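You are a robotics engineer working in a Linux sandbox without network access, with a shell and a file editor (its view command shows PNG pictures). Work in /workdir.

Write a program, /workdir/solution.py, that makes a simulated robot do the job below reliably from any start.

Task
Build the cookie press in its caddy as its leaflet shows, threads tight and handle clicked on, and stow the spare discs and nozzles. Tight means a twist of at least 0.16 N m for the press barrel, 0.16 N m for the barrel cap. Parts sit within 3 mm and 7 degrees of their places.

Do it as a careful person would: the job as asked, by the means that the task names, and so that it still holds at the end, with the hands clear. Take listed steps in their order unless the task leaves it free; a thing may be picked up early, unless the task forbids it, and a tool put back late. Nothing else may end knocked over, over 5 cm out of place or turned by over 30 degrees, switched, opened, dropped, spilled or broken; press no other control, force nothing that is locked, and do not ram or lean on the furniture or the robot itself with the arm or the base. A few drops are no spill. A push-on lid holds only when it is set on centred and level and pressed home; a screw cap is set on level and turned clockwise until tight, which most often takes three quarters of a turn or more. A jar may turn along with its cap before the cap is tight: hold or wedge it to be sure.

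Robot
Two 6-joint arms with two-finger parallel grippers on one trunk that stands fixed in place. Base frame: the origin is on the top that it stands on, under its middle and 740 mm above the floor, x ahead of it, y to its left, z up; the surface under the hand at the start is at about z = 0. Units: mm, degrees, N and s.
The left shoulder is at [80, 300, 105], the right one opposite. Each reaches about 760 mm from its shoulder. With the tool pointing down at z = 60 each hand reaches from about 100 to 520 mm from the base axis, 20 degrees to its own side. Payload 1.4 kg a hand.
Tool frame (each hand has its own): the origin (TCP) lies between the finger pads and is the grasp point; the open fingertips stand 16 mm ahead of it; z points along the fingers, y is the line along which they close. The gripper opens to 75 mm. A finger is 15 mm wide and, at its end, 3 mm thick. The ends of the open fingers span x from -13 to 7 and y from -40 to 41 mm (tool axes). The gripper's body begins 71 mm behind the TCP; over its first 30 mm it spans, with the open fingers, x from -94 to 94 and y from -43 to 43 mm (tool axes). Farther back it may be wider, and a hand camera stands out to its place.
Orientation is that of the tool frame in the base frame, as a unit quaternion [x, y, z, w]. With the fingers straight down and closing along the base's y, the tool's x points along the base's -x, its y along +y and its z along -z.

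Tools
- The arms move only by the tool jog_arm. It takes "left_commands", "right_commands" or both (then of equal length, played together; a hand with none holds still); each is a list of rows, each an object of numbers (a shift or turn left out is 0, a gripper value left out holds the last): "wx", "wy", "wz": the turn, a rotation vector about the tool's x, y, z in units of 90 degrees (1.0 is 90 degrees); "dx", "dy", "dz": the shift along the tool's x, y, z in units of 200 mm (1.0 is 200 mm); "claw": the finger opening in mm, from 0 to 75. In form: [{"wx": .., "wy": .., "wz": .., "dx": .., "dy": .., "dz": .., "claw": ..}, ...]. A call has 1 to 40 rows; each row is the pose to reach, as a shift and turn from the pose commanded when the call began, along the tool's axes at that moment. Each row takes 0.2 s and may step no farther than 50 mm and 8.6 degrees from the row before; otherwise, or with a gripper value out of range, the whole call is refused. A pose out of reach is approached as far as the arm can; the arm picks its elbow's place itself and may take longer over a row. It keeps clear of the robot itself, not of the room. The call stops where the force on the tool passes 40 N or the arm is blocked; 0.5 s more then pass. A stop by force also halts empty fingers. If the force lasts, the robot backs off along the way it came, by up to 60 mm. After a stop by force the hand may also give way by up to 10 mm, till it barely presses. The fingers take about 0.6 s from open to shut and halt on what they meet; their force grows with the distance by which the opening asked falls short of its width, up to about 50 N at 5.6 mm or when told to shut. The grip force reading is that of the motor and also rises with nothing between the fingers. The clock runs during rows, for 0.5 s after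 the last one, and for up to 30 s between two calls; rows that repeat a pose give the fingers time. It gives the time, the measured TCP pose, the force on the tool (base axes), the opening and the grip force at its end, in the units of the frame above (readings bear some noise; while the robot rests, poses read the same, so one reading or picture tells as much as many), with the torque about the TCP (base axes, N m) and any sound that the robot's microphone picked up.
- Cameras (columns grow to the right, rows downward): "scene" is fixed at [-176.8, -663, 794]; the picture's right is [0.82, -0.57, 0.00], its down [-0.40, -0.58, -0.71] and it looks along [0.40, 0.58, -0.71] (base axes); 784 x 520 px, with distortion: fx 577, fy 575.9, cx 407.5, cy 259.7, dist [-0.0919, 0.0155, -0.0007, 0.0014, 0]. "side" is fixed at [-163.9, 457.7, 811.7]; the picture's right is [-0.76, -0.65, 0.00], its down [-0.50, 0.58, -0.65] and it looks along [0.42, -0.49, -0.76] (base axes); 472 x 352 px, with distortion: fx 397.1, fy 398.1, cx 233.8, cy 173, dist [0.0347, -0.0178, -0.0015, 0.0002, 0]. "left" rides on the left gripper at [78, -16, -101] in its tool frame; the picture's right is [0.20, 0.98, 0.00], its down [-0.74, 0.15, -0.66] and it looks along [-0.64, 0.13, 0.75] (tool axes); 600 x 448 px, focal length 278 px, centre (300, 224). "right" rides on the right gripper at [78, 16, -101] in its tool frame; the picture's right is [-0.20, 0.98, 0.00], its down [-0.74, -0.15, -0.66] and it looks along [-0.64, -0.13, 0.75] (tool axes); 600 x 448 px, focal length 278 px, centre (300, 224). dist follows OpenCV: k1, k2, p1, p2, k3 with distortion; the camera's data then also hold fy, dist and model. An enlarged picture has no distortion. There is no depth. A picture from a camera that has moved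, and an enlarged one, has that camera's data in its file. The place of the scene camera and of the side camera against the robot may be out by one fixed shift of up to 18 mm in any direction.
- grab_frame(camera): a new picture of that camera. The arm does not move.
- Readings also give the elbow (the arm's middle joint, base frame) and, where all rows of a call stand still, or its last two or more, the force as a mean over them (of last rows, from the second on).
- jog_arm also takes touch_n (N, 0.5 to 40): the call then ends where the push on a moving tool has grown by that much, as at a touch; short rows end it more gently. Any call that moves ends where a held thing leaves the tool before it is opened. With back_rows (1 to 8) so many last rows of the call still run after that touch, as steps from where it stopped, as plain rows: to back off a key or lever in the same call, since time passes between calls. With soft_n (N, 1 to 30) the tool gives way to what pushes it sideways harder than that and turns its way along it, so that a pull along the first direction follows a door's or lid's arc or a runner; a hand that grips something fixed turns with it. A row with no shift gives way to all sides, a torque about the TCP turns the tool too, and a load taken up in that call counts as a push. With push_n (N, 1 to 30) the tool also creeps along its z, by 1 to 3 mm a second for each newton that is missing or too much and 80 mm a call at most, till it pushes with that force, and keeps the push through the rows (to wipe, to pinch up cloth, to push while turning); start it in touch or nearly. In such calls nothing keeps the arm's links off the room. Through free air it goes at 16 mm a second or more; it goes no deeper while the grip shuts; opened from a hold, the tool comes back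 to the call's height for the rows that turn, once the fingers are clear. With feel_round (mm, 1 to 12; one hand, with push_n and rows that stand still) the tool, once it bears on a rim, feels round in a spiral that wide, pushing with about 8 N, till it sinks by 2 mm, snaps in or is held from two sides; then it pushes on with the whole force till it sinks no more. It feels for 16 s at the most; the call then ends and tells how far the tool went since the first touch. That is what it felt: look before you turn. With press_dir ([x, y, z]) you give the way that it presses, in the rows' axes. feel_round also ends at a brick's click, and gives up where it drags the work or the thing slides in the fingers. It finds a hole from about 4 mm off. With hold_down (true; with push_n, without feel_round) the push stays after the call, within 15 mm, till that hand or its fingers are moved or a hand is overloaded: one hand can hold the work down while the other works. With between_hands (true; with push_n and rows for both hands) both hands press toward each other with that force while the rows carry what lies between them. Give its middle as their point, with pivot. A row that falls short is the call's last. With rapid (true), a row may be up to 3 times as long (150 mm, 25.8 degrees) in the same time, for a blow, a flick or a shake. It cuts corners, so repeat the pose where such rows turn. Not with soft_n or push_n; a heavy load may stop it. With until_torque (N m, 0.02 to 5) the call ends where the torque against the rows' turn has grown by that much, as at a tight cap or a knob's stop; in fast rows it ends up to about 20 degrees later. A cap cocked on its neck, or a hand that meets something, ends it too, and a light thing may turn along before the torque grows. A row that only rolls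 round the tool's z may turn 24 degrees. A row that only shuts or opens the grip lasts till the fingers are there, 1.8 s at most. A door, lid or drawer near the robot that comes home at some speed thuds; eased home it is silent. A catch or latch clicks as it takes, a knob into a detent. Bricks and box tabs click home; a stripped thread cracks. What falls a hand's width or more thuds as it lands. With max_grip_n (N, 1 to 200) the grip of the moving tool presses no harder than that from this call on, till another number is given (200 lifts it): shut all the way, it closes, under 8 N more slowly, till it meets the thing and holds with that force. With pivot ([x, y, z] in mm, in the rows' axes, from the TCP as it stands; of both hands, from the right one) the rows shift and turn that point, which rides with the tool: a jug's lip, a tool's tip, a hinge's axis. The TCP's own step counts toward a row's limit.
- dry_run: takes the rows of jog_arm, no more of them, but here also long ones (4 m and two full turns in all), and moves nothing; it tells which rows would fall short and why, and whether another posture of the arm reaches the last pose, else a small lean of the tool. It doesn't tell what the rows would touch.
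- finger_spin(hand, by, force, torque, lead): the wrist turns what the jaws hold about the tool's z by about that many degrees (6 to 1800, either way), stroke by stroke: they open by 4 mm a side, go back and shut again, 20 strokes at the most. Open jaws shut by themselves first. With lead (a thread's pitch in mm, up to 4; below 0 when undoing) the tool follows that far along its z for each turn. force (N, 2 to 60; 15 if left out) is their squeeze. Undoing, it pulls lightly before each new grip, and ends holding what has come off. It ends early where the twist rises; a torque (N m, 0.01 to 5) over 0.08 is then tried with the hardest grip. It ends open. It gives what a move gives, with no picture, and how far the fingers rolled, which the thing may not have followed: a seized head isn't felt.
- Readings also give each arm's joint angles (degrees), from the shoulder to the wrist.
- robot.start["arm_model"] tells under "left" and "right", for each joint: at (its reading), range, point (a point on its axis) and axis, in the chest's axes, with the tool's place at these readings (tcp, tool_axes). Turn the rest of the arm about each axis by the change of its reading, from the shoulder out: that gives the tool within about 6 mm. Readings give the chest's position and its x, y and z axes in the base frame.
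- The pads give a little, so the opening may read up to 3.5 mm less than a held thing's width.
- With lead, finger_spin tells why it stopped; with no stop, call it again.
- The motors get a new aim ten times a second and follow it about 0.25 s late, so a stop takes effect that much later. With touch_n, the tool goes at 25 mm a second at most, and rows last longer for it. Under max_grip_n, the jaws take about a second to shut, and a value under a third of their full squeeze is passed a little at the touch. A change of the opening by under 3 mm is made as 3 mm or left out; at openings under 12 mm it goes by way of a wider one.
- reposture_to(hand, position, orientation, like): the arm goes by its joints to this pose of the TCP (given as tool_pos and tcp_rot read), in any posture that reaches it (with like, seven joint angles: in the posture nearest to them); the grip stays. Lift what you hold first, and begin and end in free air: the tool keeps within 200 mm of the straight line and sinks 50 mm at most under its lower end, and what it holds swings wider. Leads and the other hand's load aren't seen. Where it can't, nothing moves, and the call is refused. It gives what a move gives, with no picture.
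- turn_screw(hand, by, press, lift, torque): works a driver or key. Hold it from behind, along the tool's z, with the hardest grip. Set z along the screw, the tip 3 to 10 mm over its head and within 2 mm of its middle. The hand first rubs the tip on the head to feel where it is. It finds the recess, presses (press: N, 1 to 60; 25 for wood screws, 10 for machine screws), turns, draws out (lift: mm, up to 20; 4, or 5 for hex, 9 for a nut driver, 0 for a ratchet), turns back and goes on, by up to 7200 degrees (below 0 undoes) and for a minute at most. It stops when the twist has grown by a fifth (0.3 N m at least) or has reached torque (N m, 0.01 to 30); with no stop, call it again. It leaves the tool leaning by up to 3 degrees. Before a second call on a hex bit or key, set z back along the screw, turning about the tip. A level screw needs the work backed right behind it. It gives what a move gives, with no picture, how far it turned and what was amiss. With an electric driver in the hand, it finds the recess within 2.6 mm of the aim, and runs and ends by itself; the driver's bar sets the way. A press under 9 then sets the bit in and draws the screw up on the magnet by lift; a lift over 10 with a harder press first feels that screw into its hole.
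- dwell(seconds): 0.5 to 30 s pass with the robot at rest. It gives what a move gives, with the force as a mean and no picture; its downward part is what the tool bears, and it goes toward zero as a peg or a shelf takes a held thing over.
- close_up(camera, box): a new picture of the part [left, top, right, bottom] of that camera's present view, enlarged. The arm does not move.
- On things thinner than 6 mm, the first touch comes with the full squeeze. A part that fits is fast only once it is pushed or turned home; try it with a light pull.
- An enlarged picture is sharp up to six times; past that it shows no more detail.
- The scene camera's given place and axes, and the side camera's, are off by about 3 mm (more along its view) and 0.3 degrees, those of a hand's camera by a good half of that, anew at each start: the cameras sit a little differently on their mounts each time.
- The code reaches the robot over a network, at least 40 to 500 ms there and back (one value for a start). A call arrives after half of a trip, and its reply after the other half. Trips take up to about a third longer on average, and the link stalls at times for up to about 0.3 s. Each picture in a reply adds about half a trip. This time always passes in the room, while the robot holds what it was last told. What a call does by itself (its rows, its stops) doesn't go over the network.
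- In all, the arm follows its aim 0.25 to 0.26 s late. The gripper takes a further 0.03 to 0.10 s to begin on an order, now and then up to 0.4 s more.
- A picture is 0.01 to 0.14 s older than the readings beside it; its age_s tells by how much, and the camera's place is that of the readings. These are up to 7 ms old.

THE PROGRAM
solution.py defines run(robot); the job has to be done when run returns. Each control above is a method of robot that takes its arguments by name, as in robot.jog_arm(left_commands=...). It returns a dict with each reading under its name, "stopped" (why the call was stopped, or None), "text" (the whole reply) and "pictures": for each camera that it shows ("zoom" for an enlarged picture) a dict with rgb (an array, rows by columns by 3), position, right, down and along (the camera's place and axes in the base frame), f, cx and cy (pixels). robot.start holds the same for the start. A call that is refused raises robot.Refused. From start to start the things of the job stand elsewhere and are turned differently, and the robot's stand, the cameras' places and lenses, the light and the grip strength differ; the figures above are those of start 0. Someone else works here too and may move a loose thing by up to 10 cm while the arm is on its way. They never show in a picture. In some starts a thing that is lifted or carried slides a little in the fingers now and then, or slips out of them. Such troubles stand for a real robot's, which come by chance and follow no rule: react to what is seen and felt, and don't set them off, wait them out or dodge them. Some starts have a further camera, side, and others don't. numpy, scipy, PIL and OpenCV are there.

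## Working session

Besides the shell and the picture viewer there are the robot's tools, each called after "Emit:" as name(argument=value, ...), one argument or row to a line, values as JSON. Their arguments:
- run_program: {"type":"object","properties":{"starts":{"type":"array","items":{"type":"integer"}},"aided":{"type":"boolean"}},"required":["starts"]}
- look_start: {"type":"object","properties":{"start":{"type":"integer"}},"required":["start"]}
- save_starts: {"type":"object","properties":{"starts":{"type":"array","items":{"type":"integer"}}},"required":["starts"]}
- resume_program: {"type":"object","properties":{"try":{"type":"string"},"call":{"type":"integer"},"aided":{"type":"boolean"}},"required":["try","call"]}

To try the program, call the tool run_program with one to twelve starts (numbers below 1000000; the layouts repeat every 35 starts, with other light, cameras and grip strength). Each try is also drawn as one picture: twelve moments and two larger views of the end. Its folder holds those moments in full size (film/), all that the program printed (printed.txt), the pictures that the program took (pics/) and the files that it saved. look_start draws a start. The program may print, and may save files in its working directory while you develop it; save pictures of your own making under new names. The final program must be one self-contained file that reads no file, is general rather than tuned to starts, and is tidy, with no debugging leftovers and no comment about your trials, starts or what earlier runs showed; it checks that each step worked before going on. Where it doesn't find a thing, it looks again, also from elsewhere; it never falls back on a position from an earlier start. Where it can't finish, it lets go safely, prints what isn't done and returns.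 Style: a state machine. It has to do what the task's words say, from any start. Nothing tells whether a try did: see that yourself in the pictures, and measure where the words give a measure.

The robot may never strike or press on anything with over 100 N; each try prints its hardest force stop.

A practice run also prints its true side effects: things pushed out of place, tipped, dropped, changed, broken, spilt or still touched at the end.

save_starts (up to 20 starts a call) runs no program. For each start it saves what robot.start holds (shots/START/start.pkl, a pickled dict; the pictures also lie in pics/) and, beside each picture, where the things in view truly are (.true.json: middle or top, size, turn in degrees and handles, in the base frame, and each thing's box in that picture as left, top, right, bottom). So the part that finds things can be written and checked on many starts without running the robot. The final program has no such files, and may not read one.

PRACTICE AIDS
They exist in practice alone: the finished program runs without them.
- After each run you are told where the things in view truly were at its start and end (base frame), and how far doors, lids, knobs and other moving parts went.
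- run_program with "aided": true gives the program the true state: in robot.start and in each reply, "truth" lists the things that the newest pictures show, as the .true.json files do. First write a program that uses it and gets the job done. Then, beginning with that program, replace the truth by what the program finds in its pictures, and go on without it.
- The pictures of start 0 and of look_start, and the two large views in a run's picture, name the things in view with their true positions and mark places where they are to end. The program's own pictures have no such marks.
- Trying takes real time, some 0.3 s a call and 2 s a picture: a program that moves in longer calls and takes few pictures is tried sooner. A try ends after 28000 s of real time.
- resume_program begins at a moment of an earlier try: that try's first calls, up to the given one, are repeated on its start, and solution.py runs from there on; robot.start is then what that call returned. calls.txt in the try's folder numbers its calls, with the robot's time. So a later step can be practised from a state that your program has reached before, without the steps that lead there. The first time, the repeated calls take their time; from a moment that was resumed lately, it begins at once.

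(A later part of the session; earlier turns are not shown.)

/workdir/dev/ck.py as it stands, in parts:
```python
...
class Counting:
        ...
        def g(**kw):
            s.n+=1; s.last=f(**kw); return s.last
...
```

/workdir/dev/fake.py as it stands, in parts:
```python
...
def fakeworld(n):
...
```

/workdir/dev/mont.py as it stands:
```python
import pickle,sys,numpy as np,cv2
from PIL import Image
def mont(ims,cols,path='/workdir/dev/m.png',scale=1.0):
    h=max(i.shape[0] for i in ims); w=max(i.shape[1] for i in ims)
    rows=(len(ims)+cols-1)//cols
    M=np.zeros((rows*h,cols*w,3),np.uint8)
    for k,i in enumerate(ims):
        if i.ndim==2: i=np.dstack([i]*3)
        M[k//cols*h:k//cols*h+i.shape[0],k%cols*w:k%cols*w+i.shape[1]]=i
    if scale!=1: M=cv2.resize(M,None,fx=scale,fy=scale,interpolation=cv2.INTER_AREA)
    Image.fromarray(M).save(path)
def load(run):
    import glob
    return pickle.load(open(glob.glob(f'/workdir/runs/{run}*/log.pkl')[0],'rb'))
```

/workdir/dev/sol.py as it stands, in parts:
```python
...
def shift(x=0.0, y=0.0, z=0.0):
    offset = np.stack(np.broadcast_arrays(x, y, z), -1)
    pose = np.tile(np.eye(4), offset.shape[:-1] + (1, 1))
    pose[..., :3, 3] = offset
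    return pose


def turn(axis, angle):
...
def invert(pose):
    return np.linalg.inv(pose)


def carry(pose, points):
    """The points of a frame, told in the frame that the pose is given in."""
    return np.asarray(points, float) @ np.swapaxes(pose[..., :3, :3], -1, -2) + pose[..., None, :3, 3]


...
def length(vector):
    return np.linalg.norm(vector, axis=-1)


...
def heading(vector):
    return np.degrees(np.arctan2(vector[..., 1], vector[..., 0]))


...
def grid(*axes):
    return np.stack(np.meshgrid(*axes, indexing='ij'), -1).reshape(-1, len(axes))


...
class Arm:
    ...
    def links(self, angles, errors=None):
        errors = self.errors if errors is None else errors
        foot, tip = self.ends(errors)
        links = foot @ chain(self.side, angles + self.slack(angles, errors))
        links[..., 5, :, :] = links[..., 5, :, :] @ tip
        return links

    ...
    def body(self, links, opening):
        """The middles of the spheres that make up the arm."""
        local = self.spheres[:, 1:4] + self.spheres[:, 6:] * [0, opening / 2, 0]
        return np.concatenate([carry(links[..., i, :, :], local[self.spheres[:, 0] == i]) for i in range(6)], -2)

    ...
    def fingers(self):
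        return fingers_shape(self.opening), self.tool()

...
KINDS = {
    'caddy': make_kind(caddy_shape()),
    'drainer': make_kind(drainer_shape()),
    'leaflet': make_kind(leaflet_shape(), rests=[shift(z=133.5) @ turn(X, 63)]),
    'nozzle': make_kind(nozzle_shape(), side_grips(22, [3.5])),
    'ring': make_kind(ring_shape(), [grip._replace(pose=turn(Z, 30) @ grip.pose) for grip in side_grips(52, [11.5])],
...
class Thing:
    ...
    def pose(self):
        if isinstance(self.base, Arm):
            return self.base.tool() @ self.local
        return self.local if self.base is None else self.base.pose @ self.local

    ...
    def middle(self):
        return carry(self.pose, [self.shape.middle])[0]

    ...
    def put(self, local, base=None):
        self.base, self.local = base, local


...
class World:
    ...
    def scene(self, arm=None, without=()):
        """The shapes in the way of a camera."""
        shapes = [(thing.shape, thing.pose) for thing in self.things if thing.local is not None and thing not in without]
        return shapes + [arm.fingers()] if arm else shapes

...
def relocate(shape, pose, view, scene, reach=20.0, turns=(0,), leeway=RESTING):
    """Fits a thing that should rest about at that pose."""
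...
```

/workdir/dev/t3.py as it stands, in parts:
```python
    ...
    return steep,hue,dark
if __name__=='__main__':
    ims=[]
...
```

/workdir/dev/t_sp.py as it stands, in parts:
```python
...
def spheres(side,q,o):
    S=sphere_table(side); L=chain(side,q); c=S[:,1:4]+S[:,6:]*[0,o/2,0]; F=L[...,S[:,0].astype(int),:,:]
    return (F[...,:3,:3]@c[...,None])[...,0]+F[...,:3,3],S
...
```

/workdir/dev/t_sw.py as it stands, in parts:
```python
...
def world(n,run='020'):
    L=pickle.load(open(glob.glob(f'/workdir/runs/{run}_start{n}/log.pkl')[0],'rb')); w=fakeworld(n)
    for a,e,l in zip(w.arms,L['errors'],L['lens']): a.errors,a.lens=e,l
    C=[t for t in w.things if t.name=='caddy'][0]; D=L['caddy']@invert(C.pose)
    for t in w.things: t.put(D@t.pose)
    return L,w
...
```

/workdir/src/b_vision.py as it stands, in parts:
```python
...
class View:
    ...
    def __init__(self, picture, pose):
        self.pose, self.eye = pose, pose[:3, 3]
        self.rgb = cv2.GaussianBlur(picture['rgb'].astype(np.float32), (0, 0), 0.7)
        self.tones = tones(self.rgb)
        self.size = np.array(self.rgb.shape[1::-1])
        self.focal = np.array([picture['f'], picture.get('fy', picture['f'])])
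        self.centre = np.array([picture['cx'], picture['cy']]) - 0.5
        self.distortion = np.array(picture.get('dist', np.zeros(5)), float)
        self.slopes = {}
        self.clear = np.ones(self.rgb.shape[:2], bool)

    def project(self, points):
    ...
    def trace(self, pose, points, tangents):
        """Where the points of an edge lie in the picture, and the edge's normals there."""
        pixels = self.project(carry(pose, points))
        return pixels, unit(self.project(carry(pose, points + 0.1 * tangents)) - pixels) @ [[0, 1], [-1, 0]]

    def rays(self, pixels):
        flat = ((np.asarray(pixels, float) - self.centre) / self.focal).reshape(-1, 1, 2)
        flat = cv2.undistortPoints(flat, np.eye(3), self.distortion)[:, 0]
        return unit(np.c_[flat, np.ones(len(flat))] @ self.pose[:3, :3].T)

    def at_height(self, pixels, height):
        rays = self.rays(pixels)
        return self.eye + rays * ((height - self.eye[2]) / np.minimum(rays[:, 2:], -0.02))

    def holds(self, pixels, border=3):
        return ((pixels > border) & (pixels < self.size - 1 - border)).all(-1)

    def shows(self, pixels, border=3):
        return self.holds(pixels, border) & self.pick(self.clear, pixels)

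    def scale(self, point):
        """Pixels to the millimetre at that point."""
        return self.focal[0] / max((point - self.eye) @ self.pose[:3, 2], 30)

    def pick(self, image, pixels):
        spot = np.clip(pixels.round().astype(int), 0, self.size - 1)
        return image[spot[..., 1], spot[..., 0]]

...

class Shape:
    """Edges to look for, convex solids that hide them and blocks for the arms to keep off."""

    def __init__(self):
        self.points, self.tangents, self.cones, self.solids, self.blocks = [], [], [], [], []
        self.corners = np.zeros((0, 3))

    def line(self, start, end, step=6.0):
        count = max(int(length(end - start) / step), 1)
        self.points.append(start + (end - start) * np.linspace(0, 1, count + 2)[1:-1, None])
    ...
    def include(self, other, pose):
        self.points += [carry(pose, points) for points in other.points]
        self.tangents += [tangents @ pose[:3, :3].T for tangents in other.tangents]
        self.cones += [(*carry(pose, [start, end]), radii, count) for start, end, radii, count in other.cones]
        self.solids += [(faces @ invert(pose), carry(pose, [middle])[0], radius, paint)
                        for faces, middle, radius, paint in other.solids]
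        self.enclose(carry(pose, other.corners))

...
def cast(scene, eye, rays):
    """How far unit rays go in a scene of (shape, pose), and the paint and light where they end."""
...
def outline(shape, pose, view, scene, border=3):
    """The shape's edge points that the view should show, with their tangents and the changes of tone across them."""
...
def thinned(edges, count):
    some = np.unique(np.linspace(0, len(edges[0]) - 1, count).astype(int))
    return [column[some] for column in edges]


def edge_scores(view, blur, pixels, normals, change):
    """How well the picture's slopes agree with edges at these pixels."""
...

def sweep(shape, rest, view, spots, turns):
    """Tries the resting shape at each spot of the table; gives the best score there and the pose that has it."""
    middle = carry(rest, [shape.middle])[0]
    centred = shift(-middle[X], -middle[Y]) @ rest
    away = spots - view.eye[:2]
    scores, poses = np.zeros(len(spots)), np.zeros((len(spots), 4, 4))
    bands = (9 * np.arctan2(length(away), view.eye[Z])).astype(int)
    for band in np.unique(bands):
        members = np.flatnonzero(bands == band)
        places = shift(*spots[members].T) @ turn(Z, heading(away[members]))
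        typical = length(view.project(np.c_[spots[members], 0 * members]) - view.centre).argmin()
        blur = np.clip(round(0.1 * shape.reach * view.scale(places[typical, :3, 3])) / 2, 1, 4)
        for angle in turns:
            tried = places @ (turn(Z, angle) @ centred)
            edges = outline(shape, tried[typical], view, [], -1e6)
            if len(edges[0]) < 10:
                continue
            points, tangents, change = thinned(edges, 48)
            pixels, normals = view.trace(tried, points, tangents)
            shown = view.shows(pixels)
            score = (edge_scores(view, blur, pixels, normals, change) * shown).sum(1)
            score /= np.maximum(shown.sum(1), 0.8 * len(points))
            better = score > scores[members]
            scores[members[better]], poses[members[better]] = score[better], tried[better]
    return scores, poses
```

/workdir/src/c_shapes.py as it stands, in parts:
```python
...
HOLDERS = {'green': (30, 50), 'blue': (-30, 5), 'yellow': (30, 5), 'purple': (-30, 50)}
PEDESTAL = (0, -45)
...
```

```bash
cd /workdir; cat dev/lay.txt | cut -c1-260; ls runs; ls shots/0 shots/0/pics; cat dev/util.py | head -40
```

```text
0 True cap(427,-373) blue(387,121) caddy(308,-163 y-109 t0) drilled rail(350,390) green(448,77) N(125,173) N(151,86) N(172,332) N(482,266) plunger(250,-516) hdl(438,-264) barrel(211,-401 y-179 t93) purple(430,134) red(348,79 y-73 t0) ring(147,-150) yellow(405,
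1 True cap(143,-381) blue(379,85) caddy(283,-197 y-89 t0) green(413,18) N(111,-139) N(183,-290) N(220,58) N(385,193) plunger(332,-618) hdl(207,-591) barrel(417,-209 y6 t93) purple(424,77) red(325,65 y-100 t0) ring(348,-412) square post(370,370) yellow(369,25)
2 True cap(402,-420) blue(362,211) caddy(210,-105 y-41 t0) disc drainer(367,183 y-69 t0) green(425,171) N(191,118) N(232,311) N(341,61) N(509,249) plunger(409,-21) hdl(401,-312) barrel(421,-167 y108 t93) purple(404,227) red(325,166 y-69 t0) ring(166,-368) yell
3 True cap(117,-100) blue(364,259) caddy(291,-5 y-90 t0) disc drainer(361,230 y-87 t0) green(413,201) N(114,94) N(187,64) N(366,325) N(408,380) plunger(442,-271) hdl(199,-346) barrel(404,42 y-92 t93) purple(409,261) red(316,228 y-87 t0) ring(239,-229) yellow(3
4 True cap(173,-106) blue(399,287) caddy(294,6 y-87 t0) disc drainer(395,259 y-90 t0) green(445,227) N(200,396) N(346,360) N(380,-35) N(401,116) plunger(412,-255) hdl(172,-227) barrel(446,-160 y179 t93) purple(444,287) red(350,259 y-90 t0) ring(140,41) yellow(
5 True cap(255,-236) blue(424,303) caddy(250,1 y-129 t0) disc drainer(415,276 y-97 t0) green(461,238) N(162,231) N(304,195) N(436,167) N(480,6) plunger(419,-120) hdl(484,-288) barrel(226,-371 y-93 t93) purple(468,298) red(371,281 y-97 t0) ring(350,-292) yellow
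6 True cap(529,-371) blue(387,220) caddy(337,-72 y17 t0) disc drainer(383,192 y-88 t0) green(434,162) N(114,-1) N(291,95) N(411,52) N(615,175) plunger(431,-233) hdl(192,-415) barrel(179,-232 y121 t93) purple(432,222) red(338,190 y-88 t0) ring(267,-498) yellow(
7 True cap(187,-371) blue(270,240) caddy(267,-21 y31 t0) disc drainer(268,212 y-86 t0) drilled rail(300,440) green(320,184) N(-14,204) N(392,193) N(412,315) plunger(173,-188) hdl(343,-272) barrel(447,-436 y2 t93) purple(315,244) red(223,208 y-86 t0) ring(293,-
8 True cap(375,-530) blue(334,-29) caddy(280,-318 y169 t0) green(378,-90) N(56,-100) N(158,126) N(195,-91) N(210,32) plunger(282,-639) hdl(294,-476) barrel(101,-514 y120 t93) purple(379,-30) red(283,-57 y-91 t0) ring(562,-645) square post(370,270) yellow(333,-
9 True cap(177,-190) blue(336,163) caddy(290,-122 y-91 t0) drilled rail(350,390) green(380,101) N(93,86) N(184,197) N(192,112) N(441,68) plunger(438,-168) hdl(362,-526) barrel(426,-68 y177 t93) purple(381,161) red(286,136 y-92 t0) ring(172,4) yellow(335,103)
10 True cap(318,-46) blue(334,237) caddy(154,-16 y-91 t0) disc drainer(326,209 y-96 t0) green(372,172) N(11,73) N(185,318) N(254,343) N(401,-21) plunger(148,-213) hdl(323,-244) barrel(198,-347 y-42 t93) purple(378,232) red(281,214 y-96 t0) ring(375,-161) yello
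11 True cap(159,-306) blue(336,110) caddy(311,-266 y-84 t0) green(352,37) N(112,14) N(156,-192) N(287,-49) N(447,-7) plunger(385,-593) hdl(269,-618) barrel(468,-324 y64 t93) purple(377,91) red(279,105 y-115 t0) ring(103,-479) square post(370,370) yellow(311,56
12 True cap(106,-167) blue(330,319) caddy(313,37 y-88 t0) disc drainer(327,290 y-85 t0) green(380,263) N(193,98) N(455,329) N(456,257) N(516,452) plunger(501,-315) hdl(387,-334) barrel(354,-203 y143 t93) purple(375,323) red(283,286 y-85 t0) ring(105,23) yellow
13 True cap(186,-322) blue(388,288) caddy(267,2 y-88 t0) disc drainer(381,260 y-94 t0) green(429,225) N(121,53) N(136,-33) N(381,24) N(384,155) plunger(80,-56) hdl(234,-234) barrel(359,-203 y-176 t93) purple(433,285) red(336,263 y-94 t0) ring(375,-401) yellow(
14 True cap(192,-77) blue(403,278) caddy(300,-20 y-90 t0) disc drainer(405,249 y-77 t0) green(461,229) N(106,426) N(149,39) N(287,310) N(448,31) plunger(307,-342) hdl(308,-228) barrel(444,-220 y-126 t93) purple(447,288) red(361,239 y-77 t0) ring(420,-349) yell
15 True cap(411,-247) blue(387,197) caddy(300,-120 y-90 t0) drilled rail(350,390) green(445,150) N(95,97) N(214,-118) N(260,236) N(367,318) plunger(139,-432) hdl(125,-113) barrel(427,-45 y-99 t93) purple(431,208) red(345,158 y-77 t0) ring(238,-418) yellow(401,
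16 True cap(116,-25) blue(379,232) caddy(339,-49 y-101 t0) disc drainer(375,203 y-88 t0) green(427,173) N(185,229) N(257,247) N(268,348) N(595,183) plunger(203,-428) hdl(347,-347) barrel(214,-54 y71 t93) purple(424,233) red(331,201 y-88 t0) ring(442,-411) yell
17 True cap(114,-170) blue(407,275) caddy(256,36 y177 t0) disc drainer(400,247 y-94 t0) green(447,212) N(144,256) N(175,180) N(439,365) N(557,283) plunger(383,-311) hdl(259,-315) barrel(384,-170 y145 t93) purple(452,272) red(355,250 y-94 t0) ring(248,-146) yel
18 True cap(237,-161) blue(406,354) caddy(242,36 y166 t0) disc drainer(398,326 y-95 t0) green(446,290) N(155,191) N(222,296) N(413,164) N(548,312) plunger(308,218) hdl(323,-226) barrel(514,-289 y-133 t93) purple(450,350) red(354,330 y-95 t0) ring(223,-282) yel
19 True cap(380,-143) blue(376,511) caddy(333,199 y-87 t0) green(422,452) N(73,521) N(157,305) N(169,214) N(257,585) plunger(220,-69) hdl(515,-59) barrel(163,91 y163 t93) purple(421,512) red(327,482 y-89 t0) screw knob(230,770) ring(240,-226) yellow(377,451)
20 True cap(66,-468) blue(403,74) caddy(344,-201 y-87 t0) green(437,7) N(191,-205) N(210,181) N(237,-42) N(441,173) plunger(269,-458) hdl(234,-353) barrel(388,-489 y48 t93) purple(448,66) red(349,55 y-100 t0) ring(464,-262) square post(370,370) yellow(393,15)
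21 True cap(430,-222) blue(386,441) caddy(343,63 y1 t0) disc drainer(379,413 y-93 t0) green(427,379) N(259,244) N(259,415) N(390,153) N(468,260) plunger(235,-62) hdl(394,-53) barrel(134,-119 y125 t93) purple(431,439) red(334,416 y-93 t0) ring(376,227) yellow(3
22 True cap(181,-301) blue(371,225) caddy(233,-56 y-88 t0) disc drainer(359,199 y-105 t0) green(400,156) N(42,113) N(120,-16) N(230,235) N(418,26) plunger(377,-289) hdl(347,-429) barrel(365,-121 y131 t93) purple(415,214) red(316,210 y-105 t0) ring(100,-158) ye
23 True cap(371,-534) blue(382,88) caddy(291,-208 y-88 t0) green(448,52) N(207,-172) N(228,224) N(392,194) N(398,-198) plunger(310,-442) hdl(110,-464) barrel(436,-350 y-7 t93) purple(423,106) red(348,42 y-66 t0) ring(156,-294) square post(370,370) yellow(407,3
24 True cap(221,-704) blue(320,-99) caddy(309,-403 y-90 t0) green(337,-172) N(146,-84) N(423,3) N(424,-458) N(587,-98) plunger(443,-668) hdl(362,-690) barrel(32,-642 y118 t93) purple(361,-117) red(263,-105 y-114 t0) ring(187,-552) square post(370,170) yellow(2
25 True cap(295,-138) blue(370,341) caddy(228,85 y13 t0) disc drainer(368,313 y-84 t0) green(420,286) N(194,275) N(225,228) N(226,481) N(558,261) plunger(364,-407) hdl(282,-330) barrel(459,-281 y139 t93) purple(415,346) red(323,308 y-84 t0) ring(177,-229) yell
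26 True cap(217,86) blue(399,176) caddy(327,-127 y-5 t0) disc drainer(389,149 y-101 t0) green(432,108) N(123,32) N(271,375) N(282,310) N(324,19) plunger(290,-236) hdl(235,-21) barrel(346,-371 y-82 t93) purple(443,167) red(344,157 y-101 t0) ring(196,-295) yello
27 True cap(426,-492) blue(269,-222) caddy(304,-513 y-85 t0) green(292,-293) N(163,-471) N(386,-202) N(426,-182) N(441,-298) plunger(503,-798) hdl(410,-611) barrel(93,-585 y115 t93) purple(312,-236) red(213,-232 y-109 t0) ring(109,-835) slate base(330,300) yel
28 True cap(239,-337) blue(380,167) caddy(309,-103 y-94 t0) drilled rail(350,390) green(422,104) N(181,-56) N(191,139) N(257,169) N(400,272) plunger(136,-353) hdl(476,-381) barrel(350,-359 y131 t93) purple(425,164) red(329,141 y-94 t0) ring(444,-101) yellow(37
29 True cap(393,-206) blue(370,61) caddy(187,-131 y-97 t0) green(423,8) N(134,195) N(314,-174) N(369,164) N(483,-174) plunger(200,-520) hdl(154,-393) barrel(360,-329 y24 t93) purple(414,68) red(324,26 y-82 t0) ring(474,-290) square post(370,370) yellow(378,2)
30 True cap(413,30) blue(375,254) caddy(295,-60 y-91 t0) disc drainer(369,226 y-93 t0) green(417,191) N(142,180) N(184,-86) N(256,291) N(310,362) plunger(116,-124) hdl(404,-383) barrel(366,-269 y176 t93) purple(420,251) red(324,228 y-93 t0) ring(187,-242) yell
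31 True cap(387,103) blue(314,306) caddy(243,-19 y-98 t0) disc drainer(300,281 y-109 t0) green(337,234) N(53,151) N(128,-98) N(245,412) N(348,399) plunger(323,-439) hdl(242,-266) barrel(375,-293 y-15 t93) purple(357,291) red(258,296 y-109 t0) ring(386,-128) ye
32 True cap(182,-431) blue(393,234) caddy(278,-164 y-95 t0) disc drainer(388,206 y-90 t0) green(438,175) N(136,154) N(232,338) N(313,393) N(543,263) plunger(514,-374) hdl(91,-41) barrel(506,-275 y-169 t93) purple(438,235) red(343,206 y-90 t0) ring(327,80) yell
33 True cap(425,-163) blue(312,219) caddy(300,-120 y-90 t0) drilled rail(350,390) green(351,155) N(115,-97) N(217,-32) N(304,92) N(411,-65) plunger(449,-434) hdl(273,-446) barrel(187,-252 y-62 t93) purple(357,215) red(259,195 y-95 t0) ring(427,-311) yellow(306
34 True cap(123,-30) blue(352,221) caddy(311,-60 y-97 t0) disc drainer(338,196 y-108 t0) green(375,150) N(115,84) N(192,153) N(209,6) N(479,301) plunger(122,-393) hdl(332,-266) barrel(389,-424 y-1 t93) purple(394,207) red(295,210 y-108 t0) ring(436,-191) yello
003_start0
004_start0
005_start0
006_start0
007_start12
007_start3
007_start4
008_start4
009_start12
010_start10
011_start3
012_start4
013_start4
014_start4
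015_start4
016_start4
017_start4
018_start4
019_start4
020_start0
020_start1
020_start19
020_start27
020_start6
020_start8
shots/0:
pics
start.pkl

shots/0/pics:
000_left.json
000_left.png
000_left.true.json
000_right.json
000_right.png
000_right.true.json
000_scene.json
000_scene.png
000_scene.true.json
000_side.json
000_side.png
000_side.true.json
import os,pickle,glob,json
_s=''.join(open(f).read() for f in sorted(glob.glob('/workdir/src/*.py')))
if open('/workdir/dev/sol.py').read()!=_s: open('/workdir/dev/sol.py','w').write(_s)
from sol import *
from mont import mont,load
np.set_printoptions(suppress=True,linewidth=200,precision=2)
def campose(p): return frame(np.array([p['right'],p['down'],p['along']]).T,p['position'])
def rawview(p): return View(p,campose(p))
def readpose(r,h): return frame(Rotation.from_quat(r[h+'_tcp_rot']).as_matrix(),r[h+'_tool_pos'])
def overlay(items,v,scene=[],s=1,crop=None,gamma=0.7):
    im=(255*(np.clip(v.rgb,0,255)/255)**gamma).astype(np.uint8); D=[]
    for sh,T in items:
        P,n,e=outline(sh,T,v,[x for x in scene if x[1] is not T])
        if len(P): uv,n=v.trace(T,P,n); D+=list(zip(uv,nearest_edges(v,uv,n,e,0.8)[1]>0.5))
    o=np.zeros(2)
    if crop and D:
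        uv=np.array([d[0] for d in D]); c=(uv.max(0)+uv.min(0))/2; w=(uv.max(0)-uv.min(0)).max()+24; s=crop/w; o=c-w/2
        im=cv2.warpAffine(im,np.array([[s,0,-o[0]*s],[0,s,-o[1]*s]]),(crop,crop),flags=cv2.INTER_CUBIC)
    elif s!=1: im=cv2.warpAffine(im,np.array([[s,0,0],[0,s,0.]]),tuple((v.size*s).astype(int)),flags=cv2.INTER_CUBIC)
    for uv,ok in D: cv2.circle(im,tuple(((uv-o)*s*8).round().astype(int)),8,(0,255,0) if ok else (255,0,255),-1,cv2.LINE_AA,3)
    return im
def score(sh,T,v,scene,w):
    P,n,e=outline(sh,T,v,scene)
    return nearest_edges(v,*v.trace(T,P,n),e,w)[1].mean() if len(P) else 0
def climb(f,d,keys,steps):
    "coordinate search; f(d) -> score"
    best=f(d)
    for st in steps:
        for k in keys:
            for sg in(1,-1):
                while True:
                    d2=dict(d); d2[k]+=sg*st; s=f(d2)
                    if s>best+1e-4: d,best=d2,s
                    else: break
    return d,best
```

View /workdir/start0/pics/000_scene.png

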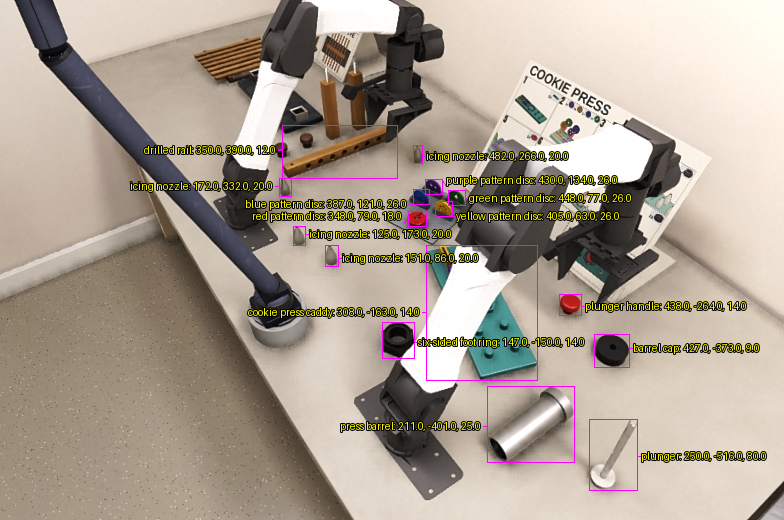

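```bash
cd /workdir/dev; export OMP_NUM_THREADS=1 OPENBLAS_NUM_THREADS=1; cat > t4.py <<'E'
from t_sw import *
ims=[]
for n,k in ((0,0),(1,1),(6,1),(8,3),(27,1),(27,0)):
    L,w=world(n); ims.append(L['stops'][k][0]['pic']['rgb'])
mont(ims,3,scale=0.9)
E
python t4.py
```

```text
(no output)
```

View /workdir/dev/m.png

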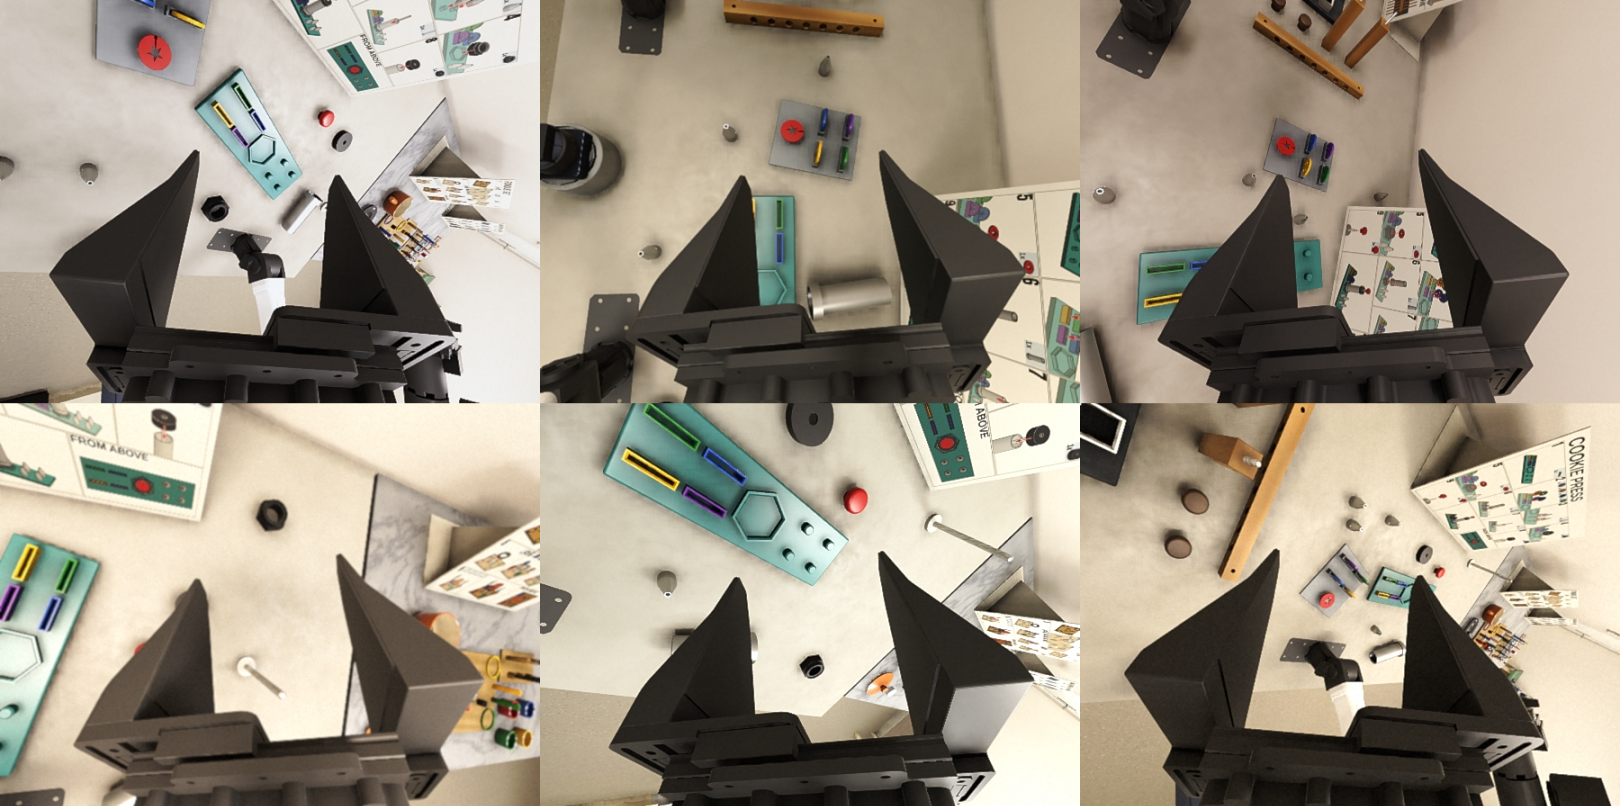

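```bash
cd /workdir/dev; python - <<'E'
from util import *
from PIL import Image
ims=[]
for n in (19,27,21):
    ims.append(np.array(Image.open(f'/workdir/shots/{n}/pics/000_scene.png').convert('RGB')))
ims.append(np.array(Image.open(f'/workdir/shots/19/pics/000_right.png').convert('RGB')))
mont(ims,2)
for n in range(35):
    s=pickle.load(open(f'/workdir/shots/{n}/start.pkl','rb'))
    print(n,np.round(s['left_joint angles'])[[0,1,3,4,5,6]],np.round(s['right_joint angles'])[[0,1,3,4,5,6]],s['left_tool_pos'][2],s['right_tool_pos'][2])
E
```

```text
0 [ 0. 26. 78. 76. 90.  0.] [ 0. 27. 73. 82. 90.  0.] 102.3 118.8
1 [ 0. 26. 76. 79. 90.  0.] [ 0. 27. 73. 82. 90. -1.] 112.4 118.9
2 [ 0. 26. 77. 78. 90.  0.] [ 0. 26. 74. 81. 90.  1.] 108.7 115.9
3 [ 0. 26. 76. 81. 90.  0.] [ 0. 26. 73. 82. 90.  0.] 116.3 121.8
4 [ 0. 26. 75. 81. 90.  0.] [  0.   5. 100.  76.  90.   0.] 118.4 125.0
5 [ 0. 26. 76. 80. 90.  0.] [ 0. 27. 73. 82. 90.  0.] 112.6 119.0
6 [ 0. 26. 74. 82. 90.  0.] [ 0. 26. 73. 82. 90.  0.] 120.2 122.1
7 [ 0. 26. 76. 80. 90.  0.] [ 0. 27. 73. 82. 90.  1.] 113.2 118.7
8 [  0.   4. 101.  75.  90.   0.] [ 0. 26. 74. 82. 90.  0.] 123.6 118.7
9 [ 0. 26. 76. 79. 90.  0.] [ 0. 27. 73. 82. 90.  0.] 112.0 118.7
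10 [ 0. 26. 74. 81. 90.  0.] [ 0. 26. 73. 83. 90.  0.] 121.1 125.4
11 [ 0. 26. 76. 80. 90.  0.] [ 0. 26. 73. 82. 90.  0.] 113.2 118.8
12 [ 0. 26. 78. 78. 90.  0.] [ 0. 26. 74. 81. 90.  0.] 106.9 116.7
13 [ 0. 26. 76. 79. 90.  0.] [ 0. 26. 74. 82. 90.  0.] 112.5 118.7
14 [ 0. 26. 76. 79. 90.  0.] [ 0. 27. 73. 82. 90.  0.] 111.5 118.7
15 [ 0. 26. 76. 80. 90.  0.] [ 0. 27. 73. 82. 90.  0.] 112.2 118.8
16 [ 0. 26. 76. 79. 90.  0.] [ 0. 26. 74. 82. 90.  0.] 111.9 118.8
17 [ 0. 26. 76. 81. 90.  0.] [ 0. 26. 73. 82. 90.  0.] 116.1 121.7
18 [ 0. 26. 78. 78. 90.  0.] [ 0. 26. 74. 81. 90.  0.] 104.5 118.8
19 [-62.  21.  82.  75.  91. -62.] [ 0. 26. 74. 82. 90.  0.] 111.3 118.9
20 [ 0. 26. 76. 79. 90.  0.] [ 0. 27. 73. 82. 90.  0.] 112.3 119.0
21 [ 0. 26. 76. 79. 90.  0.] [ 0. 27. 73. 82. 90.  0.] 112.3 118.9
22 [ 0. 26. 76. 79. 90.  0.] [ 0. 26. 74. 82. 90.  0.] 111.6 118.2
23 [ 0. 26. 76. 79. 90.  0.] [ 0. 26. 74. 82. 90.  0.] 112.1 118.4
24 [ 0. 26. 76. 79. 90.  0.] [ 0. 26. 74. 82. 90.  1.] 112.1 118.7
25 [ 0. 26. 79. 76. 89.  0.] [ 0. 26. 73. 82. 90. -0.] 102.0 120.3
26 [ 0. 26. 76. 79. 90.  0.] [ 0. 27. 74. 82. 90.  0.] 111.1 118.0
27 [ 0. 26. 76. 79. 90.  0.] [ 0. 26. 74. 82. 90.  0.] 112.5 118.8
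28 [ 0. 26. 74. 81. 90.  0.] [ 0. 26. 73. 84. 90.  0.] 119.2 126.4
29 [ 0. 26. 76. 79. 90.  0.] [ 0. 27. 73. 82. 90.  0.] 112.0 119.1
30 [ 0. 26. 76. 81. 90.  0.] [ 0. 27. 73. 82. 90.  0.] 115.0 119.0
31 [ 0. 26. 76. 81. 90.  0.] [ 0. 27. 73. 82. 90.  0.] 115.4 118.9
32 [ 0. 26. 77. 79. 90.  0.] [ 0. 26. 74. 81. 90.  0.] 107.7 116.7
33 [ 0. 26. 76. 79. 90.  0.] [ 0. 26. 73. 82. 90.  0.] 112.5 119.9
34 [ 0. 26. 76. 79. 90.  0.] [ 0. 26. 73. 82. 90.  0.] 112.7 119.2
```

View /workdir/dev/m.png

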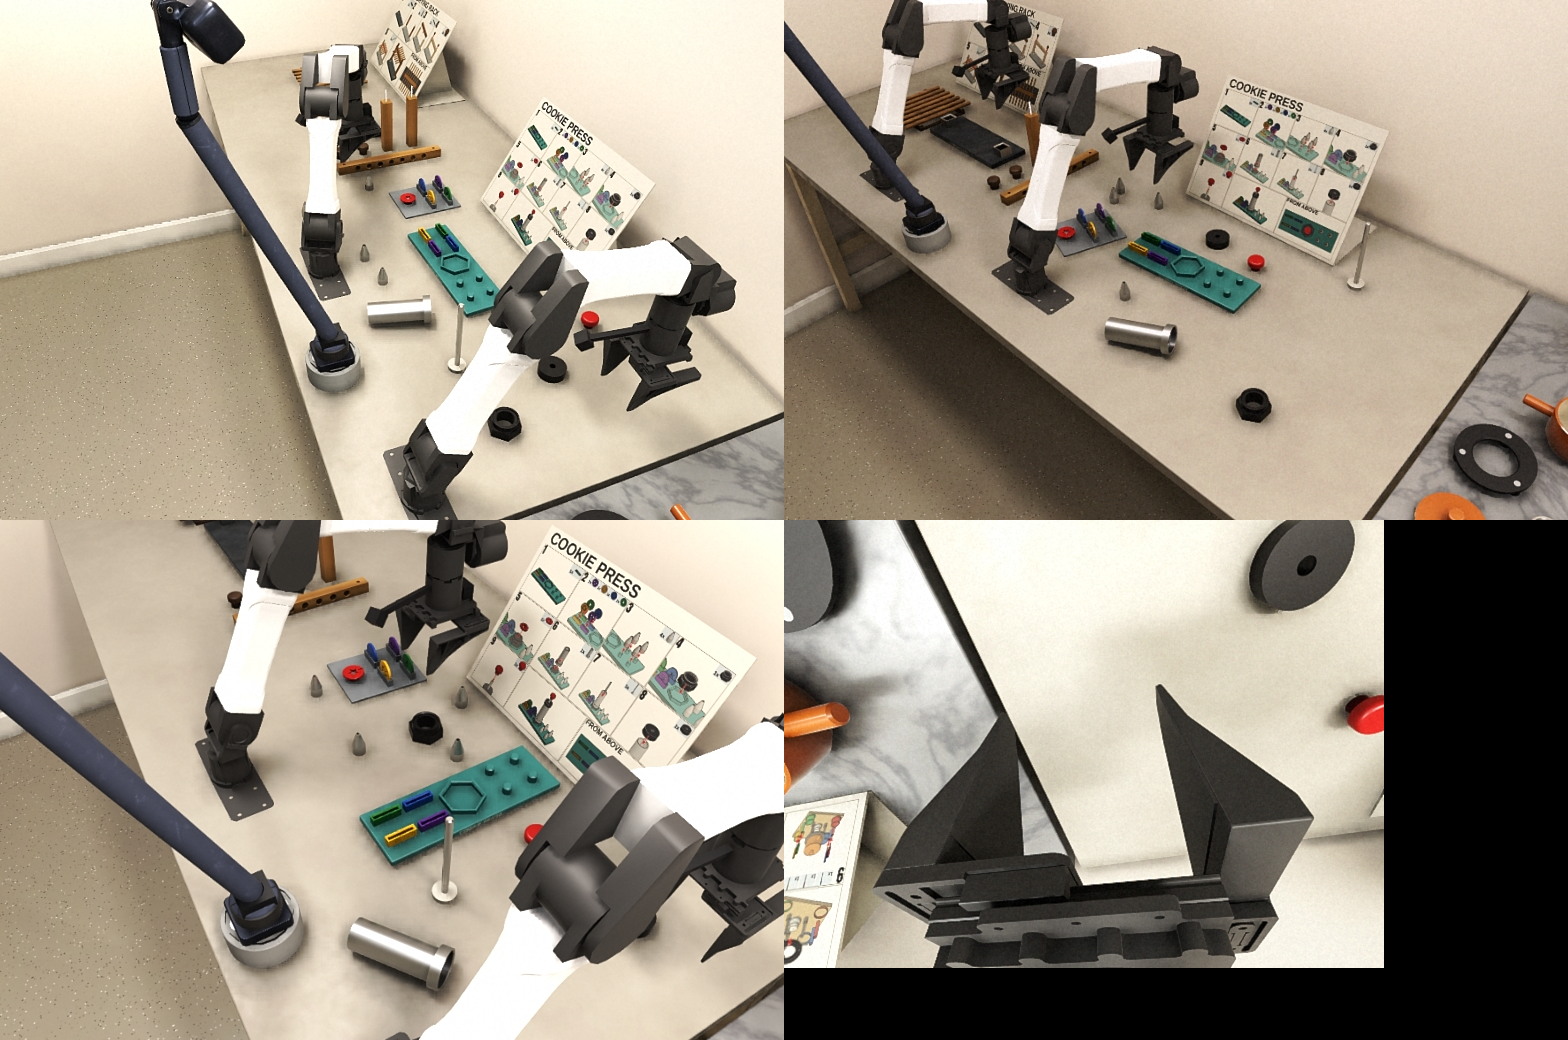

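```bash
cd /workdir; python - <<'E'
import re
p='src/b_vision.py'; s=open(p).read()
s=s.replace('''        self.slopes = {}
        self.clear = np.ones(self.rgb.shape[:2], bool)
''','''        self.slopes = {}
''')
s=s.replace('''    def shows(self, pixels, border=3):
        return self.holds(pixels, border) & self.pick(self.clear, pixels)

''','')
i=s.index('def sweep(')
s=s[:i].rstrip('\n')+'\n\n\n'
s=s.replace('''class Shape:
''','''def grown(mask, reach):
    return ndimage.distance_transform_edt(~mask) <= reach if mask.any() else mask


class Shape:
''')
s+='''class Overview(View):
    """A wide view of the table, sorted into what the robot hides, what is bare and what stands out."""

    def __init__(self, picture, pose, hand, balls, radii):
        super().__init__(picture, pose)
        lattice = grid(*(np.arange(1.5, size, 4) for size in self.size[::-1]))[:, ::-1]
        self.lattice_rays = self.rays(lattice)
        along = self.lattice_rays @ (balls - self.eye).T
        on_arms = ((along > 0) & (length(balls - self.eye) ** 2 - along ** 2 < radii ** 2)).any(1)
        self.clear = ~grown(self.covered(hand) | self.spread(on_arms), 7)
        soft = cv2.GaussianBlur(self.tones, (0, 0), 0.8)
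        steep = length(np.dstack([cv2.Sobel(soft, -1, 1, 0), cv2.Sobel(soft, -1, 0, 1)])) / 8
        ground = self.at_height(lattice, 0)
        plain = self.pick(self.clear & (steep < 0.004), lattice) & (np.abs(ground[:, X] - 315) < 365)
        off = soft - np.median(self.pick(soft, lattice)[plain if plain.any() else slice(None)], 0)
        self.busy = self.clear & ((steep > 0.011) | (length(off[..., :2]) > 0.07) | (off[..., 2] < -0.2))
        self.explain([])

    def spread(self, marks):
        marks = marks.reshape(-1, len(np.arange(1.5, self.size[0], 4))).astype(np.uint8)
        return cv2.resize(marks, tuple(self.size), interpolation=cv2.INTER_NEAREST) > 0

    def covered(self, scene):
        return self.spread(np.isfinite(cast(scene, self.eye, self.lattice_rays)[0]))

    def explain(self, scene):
        """Sets the known shapes apart from the strange ones."""
        self.known = grown(self.covered(scene), 6)
        self.strange = self.busy & ~self.known
        closed = ~grown(~grown(self.strange, 7), 7)
        self.solid = ndimage.binary_fill_holes(closed) & ~self.known & self.clear

    def shows(self, pixels):
        return self.holds(pixels) & self.pick(self.clear, pixels)

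    def sweep(self, shape, rest, spots, turns):
        """Tries the resting shape at each spot; gives the best score there and the pose that has it."""
        centred = shift(*-carry(rest, [shape.middle])[0, :2]) @ rest
        away = spots - self.eye
        scores, poses = np.zeros(len(spots)), np.zeros((len(spots), 4, 4))
        bands = (9 * np.arctan2(length(away[:, :2]), self.eye[Z])).astype(int)
        for band in np.unique(bands):
            members = np.flatnonzero(bands == band)
            places = shift(*spots[members].T) @ turn(Z, heading(away[members]))
            typical = length(self.project(spots[members]) - self.centre).argmin()
            blur = np.clip(round(0.1 * shape.reach * self.scale(spots[members[typical]])) / 2, 1, 4)
            for angle in turns:
                tried = places @ (turn(Z, angle) @ centred)
                score = self.rate(shape, tried, typical, blur)
                better = score > scores[members]
                scores[members[better]], poses[members[better]] = score[better], tried[better]
        return scores, poses

    def rate(self, shape, poses, typical, blur):
        """Scores poses that look much like the typical one: fitting edges, with nothing strange around them."""
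        edges = outline(shape, poses[typical], self, [], -1e6)
        if len(edges[0]) < 10:
            return np.zeros(len(poses))
        points, tangents, change = thinned(edges, 48)
        pixels, normals = self.trace(poses, points, tangents)
        shown = self.shows(pixels)
        score = (edge_scores(self, blur, pixels, normals, change) * shown).sum(1)
        beside = np.concatenate([pixels + side * (4 + 2.5 * blur) * normals for side in (1, -1)], 1)
        outside = np.isinf(cast([(shape, poses[typical])], self.eye, self.rays(beside[typical]))[0])
        calm = 1 - self.pick(self.strange, beside[:, outside]).sum(1) / max(outside.sum(), 1)
        return score / np.maximum(shown.sum(1), 0.8 * len(points)) * calm ** 2


'''
open(p,'w').write(s)
E
cd dev; cat > t_sw.py <<'E'
from fake import *
import sys
def world(n,run='020'):
    L=pickle.load(open(glob.glob(f'/workdir/runs/{run}_start{n}/log.pkl')[0],'rb')); w=fakeworld(n)
    for a,e,l in zip(w.arms,L['errors'],L['lens']): a.errors,a.lens=e,l
    C=[t for t in w.things if t.name=='caddy'][0]; D=L['caddy']@invert(C.pose)
    for t in w.things: t.put(D@t.pose)
    return L,w
def mkview(w,g):
    arm=[a for a in w.arms if a.name==g['arm']][0]; B=[];R=[]
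    for a,q in zip(w.arms,g['angles']):
        a.angles=q; a.opening=75
        big=(a.spheres[:,4]>10)&((a.spheres[:,0]<5)|(a is not arm)); B.append(a.body(a.links(a.angles),75)[big]); R.append(a.spheres[big,4]+5)
    return Overview(g['pic'],g['pose'],[arm.fingers()],np.vstack(B),np.concatenate(R))
E
cat > t2.py <<'E'
from t_sw import *
def drainer_full():
    sh=Shape(); sh.include(KINDS['drainer'].shape,np.eye(4)); sh.include(KINDS['red'].shape,shift(*PEDESTAL,18))
    for c,at in HOLDERS.items(): sh.include(KINDS[c].shape,shift(*at,26)@turn(X,90))
    return sh
SPEC={'caddy':(KINDS['caddy'].shape,np.eye(4),np.arange(0,360,8.),12),
 'drainer':(drainer_full(),np.eye(4),np.arange(0,360,10.),8),'leaflet':(KINDS['leaflet'].shape,KINDS['leaflet'].rests[0],np.arange(0,360,5.),14),
 'barrel':(KINDS['barrel'].shape,KINDS['barrel'].rests[1],np.arange(0,360,10.),7),
 'ring':(KINDS['ring'].shape,np.eye(4),np.arange(0,60,15.),4),**{k:(KINDS[k].shape,np.eye(4),[0],3) for k in('cap','handle','plunger','nozzle')}}
def busy_spots(v,sh,rest,step):
    spots=grid(np.arange(-60,680,step),np.arange(-950,750,step),[0.]); mid=carry(rest,[sh.middle])[0]; P=spots+[0,0,mid[2]]
    px=v.project(P); d=length(P-v.eye)
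    return spots[v.shows(px)&(d<750)&v.pick(grown(v.solid,3),px)]
if __name__=='__main__':
  n=int(sys.argv[1]); L,w=world(n); vs=[mkview(w,st[0]) for st in L['stops']]; scene=[]
  for k in SPEC:
    sh,rest,turns,step=SPEC[k]; t0=time.time(); out=[]; res=[]
    for v in vs:
        v.explain(scene); spots=busy_spots(v,sh,rest,step)
        res.append((spots,*v.sweep(sh,rest,spots,turns)) if len(spots) else None)
    tr=[t.middle[:2] for t in w.things if t.name==k]
    if k=='leaflet':
        b=max([r for r in res if r],key=lambda r:r[1].max()); T=b[2][b[1].argmax()]; tr=[T[:2,3]]; v=vs[[r is b for r in res].index(True)]; f=relocate(sh,T,v,[],25,(-4,-2,0,2,4)); scene.append((sh,f.pose)); print('leaflet',f.pose[:3,3],heading(f.pose[:3,0]),f.match)
    for r in res:
        if r is None: out.append('-'); continue
        spots,sc,poses=r; spots=spots[:,:2]; d=np.min([length(spots-p) for p in tr],0)
        hit=[sc[length(spots-p)<15+step].max(initial=0) for p in tr]; f=np.where(d>40,sc,0).argmax()
        near=min(w.things,key=lambda t:length(t.middle[:2]-spots[f])); tag=near.name[:3] if length(near.middle[:2]-spots[f])<near.shape.reach+10 else ''
        out.append('/'.join(f'{100*h:.0f}' for h in hit if h>0.1)+f'({100*sc[f]:.0f}{tag})')
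    print(n,k,f'{(time.time()-t0)/len(vs):.1f}s',' '.join(out),flush=True)
    scene+=[(sh,t.pose) for t in w.things if t.name==k]
E
export OMP_NUM_THREADS=1 OPENBLAS_NUM_THREADS=1; python -c "import util"; (python t2.py 0; python t2.py 6) > o1.txt 2>&1 & (python t2.py 1; python t2.py 27; python t2.py 8) > o2.txt 2>&1; wait; cat o1.txt o2.txt
```

```text
0 caddy 2.3s 13(11bar) (6) (9) 10(8cad) (8cad) (6noz) (9) (6gre)
0 drainer 2.2s 23(14) 31(8blu) (5) (9han) 28(16) 19(7) (7) 14(6bar)
leaflet [ 435.17 -581.37  133.49] -0.8063555380492099 0.4762958748376622
0 leaflet 0.8s (33) (35) 20(36bar) 47(39) (25) (36) (37) (30)
0 barrel 1.2s 34(55rin) (31) 24(34bar) (43) (31) (46) (24) (26)
0 ring 0.4s 43(39cap) 14(20) 44(19bar) (52cap) 18(16) (14noz) (18) (16)
0 cap 0.2s 52(15bar) (18) (18) 60(21han) (19) (17) (21) (14)
0 handle 0.2s 26(6) (17) (7) 39(4) (16) (17) (11) (11)
0 plunger 0.2s (25cad) (23gre) 40(27plu) (39cad) (26) (28) (23) (20)
0 nozzle 0.2s 44(16han) 33/34/32/40(28) (22bar) (19cad) 40/31(28) 34/41(26) (19bar) (21)
6 caddy 2.4s 20(8bar) (6) (9cap) (8rin) (6bar) (9cap) (7) (7)
6 drainer 2.7s (8) 30(14) (10) (12rin) (10) 35(12) (9bar) (7)
leaflet [220.88 532.05 133.45] 91.6159840459758 0.525450744403843
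6 leaflet 1.1s (36) (33) (37) (36) 41(40) (38) (33plu) (30)
6 barrel 1.5s 32(38noz) (37noz) (25) 31(49) (34) (41) 26(34) (34rin)
6 ring 0.4s (14han) (14noz) 35(34cap) 55(24) (17) (21cap) (49cap) 53(17)
6 cap 0.2s (16noz) (15noz) 38(17plu) (33) (23) 30(23noz) 66(20) (19)
6 handle 0.2s 28(6noz) (20) 27(5plu) 49(6) (28) (15) (5plu) (5)
6 plunger 0.3s 48(30noz) (39cad) 38(16cap) (38bar) (24) 17(25cap) 41(34bar) (29rin)
6 nozzle 0.2s 36/22/38(28bar) 31/33/28/27(32) (16rin) (28bar) (27) 31/36(20) 27(21bar) (24)
1 caddy 2.4s 19(13cap) (9) 12(13cap) (7cad) (7) (8) (15bar) (9rin)
1 drainer 2.2s 24(8rin) 38(11) (13) (8) (6) (8) (4bar) (8bar)
leaflet [418.12 208.34 133.64] -177.9825434682659 0.47534716599786214
1 leaflet 0.9s (36cad) 50(45noz) (32) (48) (39) (35) (31) (36)
1 barrel 1.1s 27(44) (30bar) (40) 23(29bar) (29) (33cap) (22) 32(23)
1 ring 0.3s 41(33cap) (15) 38(42cap) 46(15) (12noz) (41cap) (12) 25(12)
1 cap 0.1s 41(16noz) (14noz) 60(18noz) (19plu) (14noz) 50(17plu) (15) (13)
1 handle 0.2s (13) (3noz) 27(9) (15) (12) 35(5) (12) (11)
1 plunger 0.2s (33cad) (23) 15(42) (30) (10) 29(17cap) (13) (22bar)
1 nozzle 0.2s 39/12/37(25) 40/46/29(14) 31/39(23cap) (19) 48(13) (24han) (12) (22rin)
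27 caddy 2.3s (8) 17(11rin) (6) 10(8han) (8) (11bar) (7) (7)
27 drainer 2.4s 30(11) (8) (8) 28(15yel) (7) (8rin) (8) 12(6)
leaflet [300.72 -87.64 133.61] 179.7431475807746 0.5655579415967895
27 leaflet 0.9s (34) (36) 41(36) (29) (31) (23bar) (34) (26)
27 barrel 1.2s (25) (47rin) (50) 43(36) (30han) 31(37rin) (46) (29)
27 ring 0.3s (17) 57(22rin) (14noz) (19) (34cap) 51(12bar) (22) (17)
27 cap 0.1s (22) 16(15noz) (15noz) (26) 41(26han) (12bar) (19) (19)
27 handle 0.2s (13) 35(4plu) (10) 46(4noz) 53(5plu) (0) (22) (12)
27 plunger 0.2s (20) 45(32cad) (33) (24) 40(24han) (15bar) (20) (25noz)
27 nozzle 0.2s (25) 43(24cap) 28/43/35(23) 40(25) (20) (27bar) (18) 37/38/45(27)
8 caddy 2.8s 18(10cad) 24(9cad) (4gre) (9) (7) (7) (6) (6cad)
8 drainer 2.2s 28(8) (7) 37(12) (5) (7bar) (4cad) (6) 37(6blu)
leaflet [ 253.54 -800.34  134.68] 1.7022665693459125 0.5425057942634618
8 leaflet 1.0s (31) (32han) (32) (33) 47(46) (21) (28) (30)
8 barrel 1.3s (38) 31(45rin) (31) (26rin) 26(31bar) (27) (40) (29)
8 ring 0.4s (16) 53(45cap) (15) 51(15) (10bar) (9) (20) (17)
8 cap 0.2s (15) 58(15) (16) (13plu) (10) (10) (20) (16)
8 handle 0.2s 17(12) 28(10cad) (30) (8) (5) (16) (30) (15)
8 plunger 0.2s (17) (29cad) (35noz) 48(23cad) (14) (22) (26) (20)
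8 nozzle 0.2s 36/36(21) 36(24cad) 39/30/30(29) (23cad) (15bar) (24) 35/34/34(27) 35(25)
```

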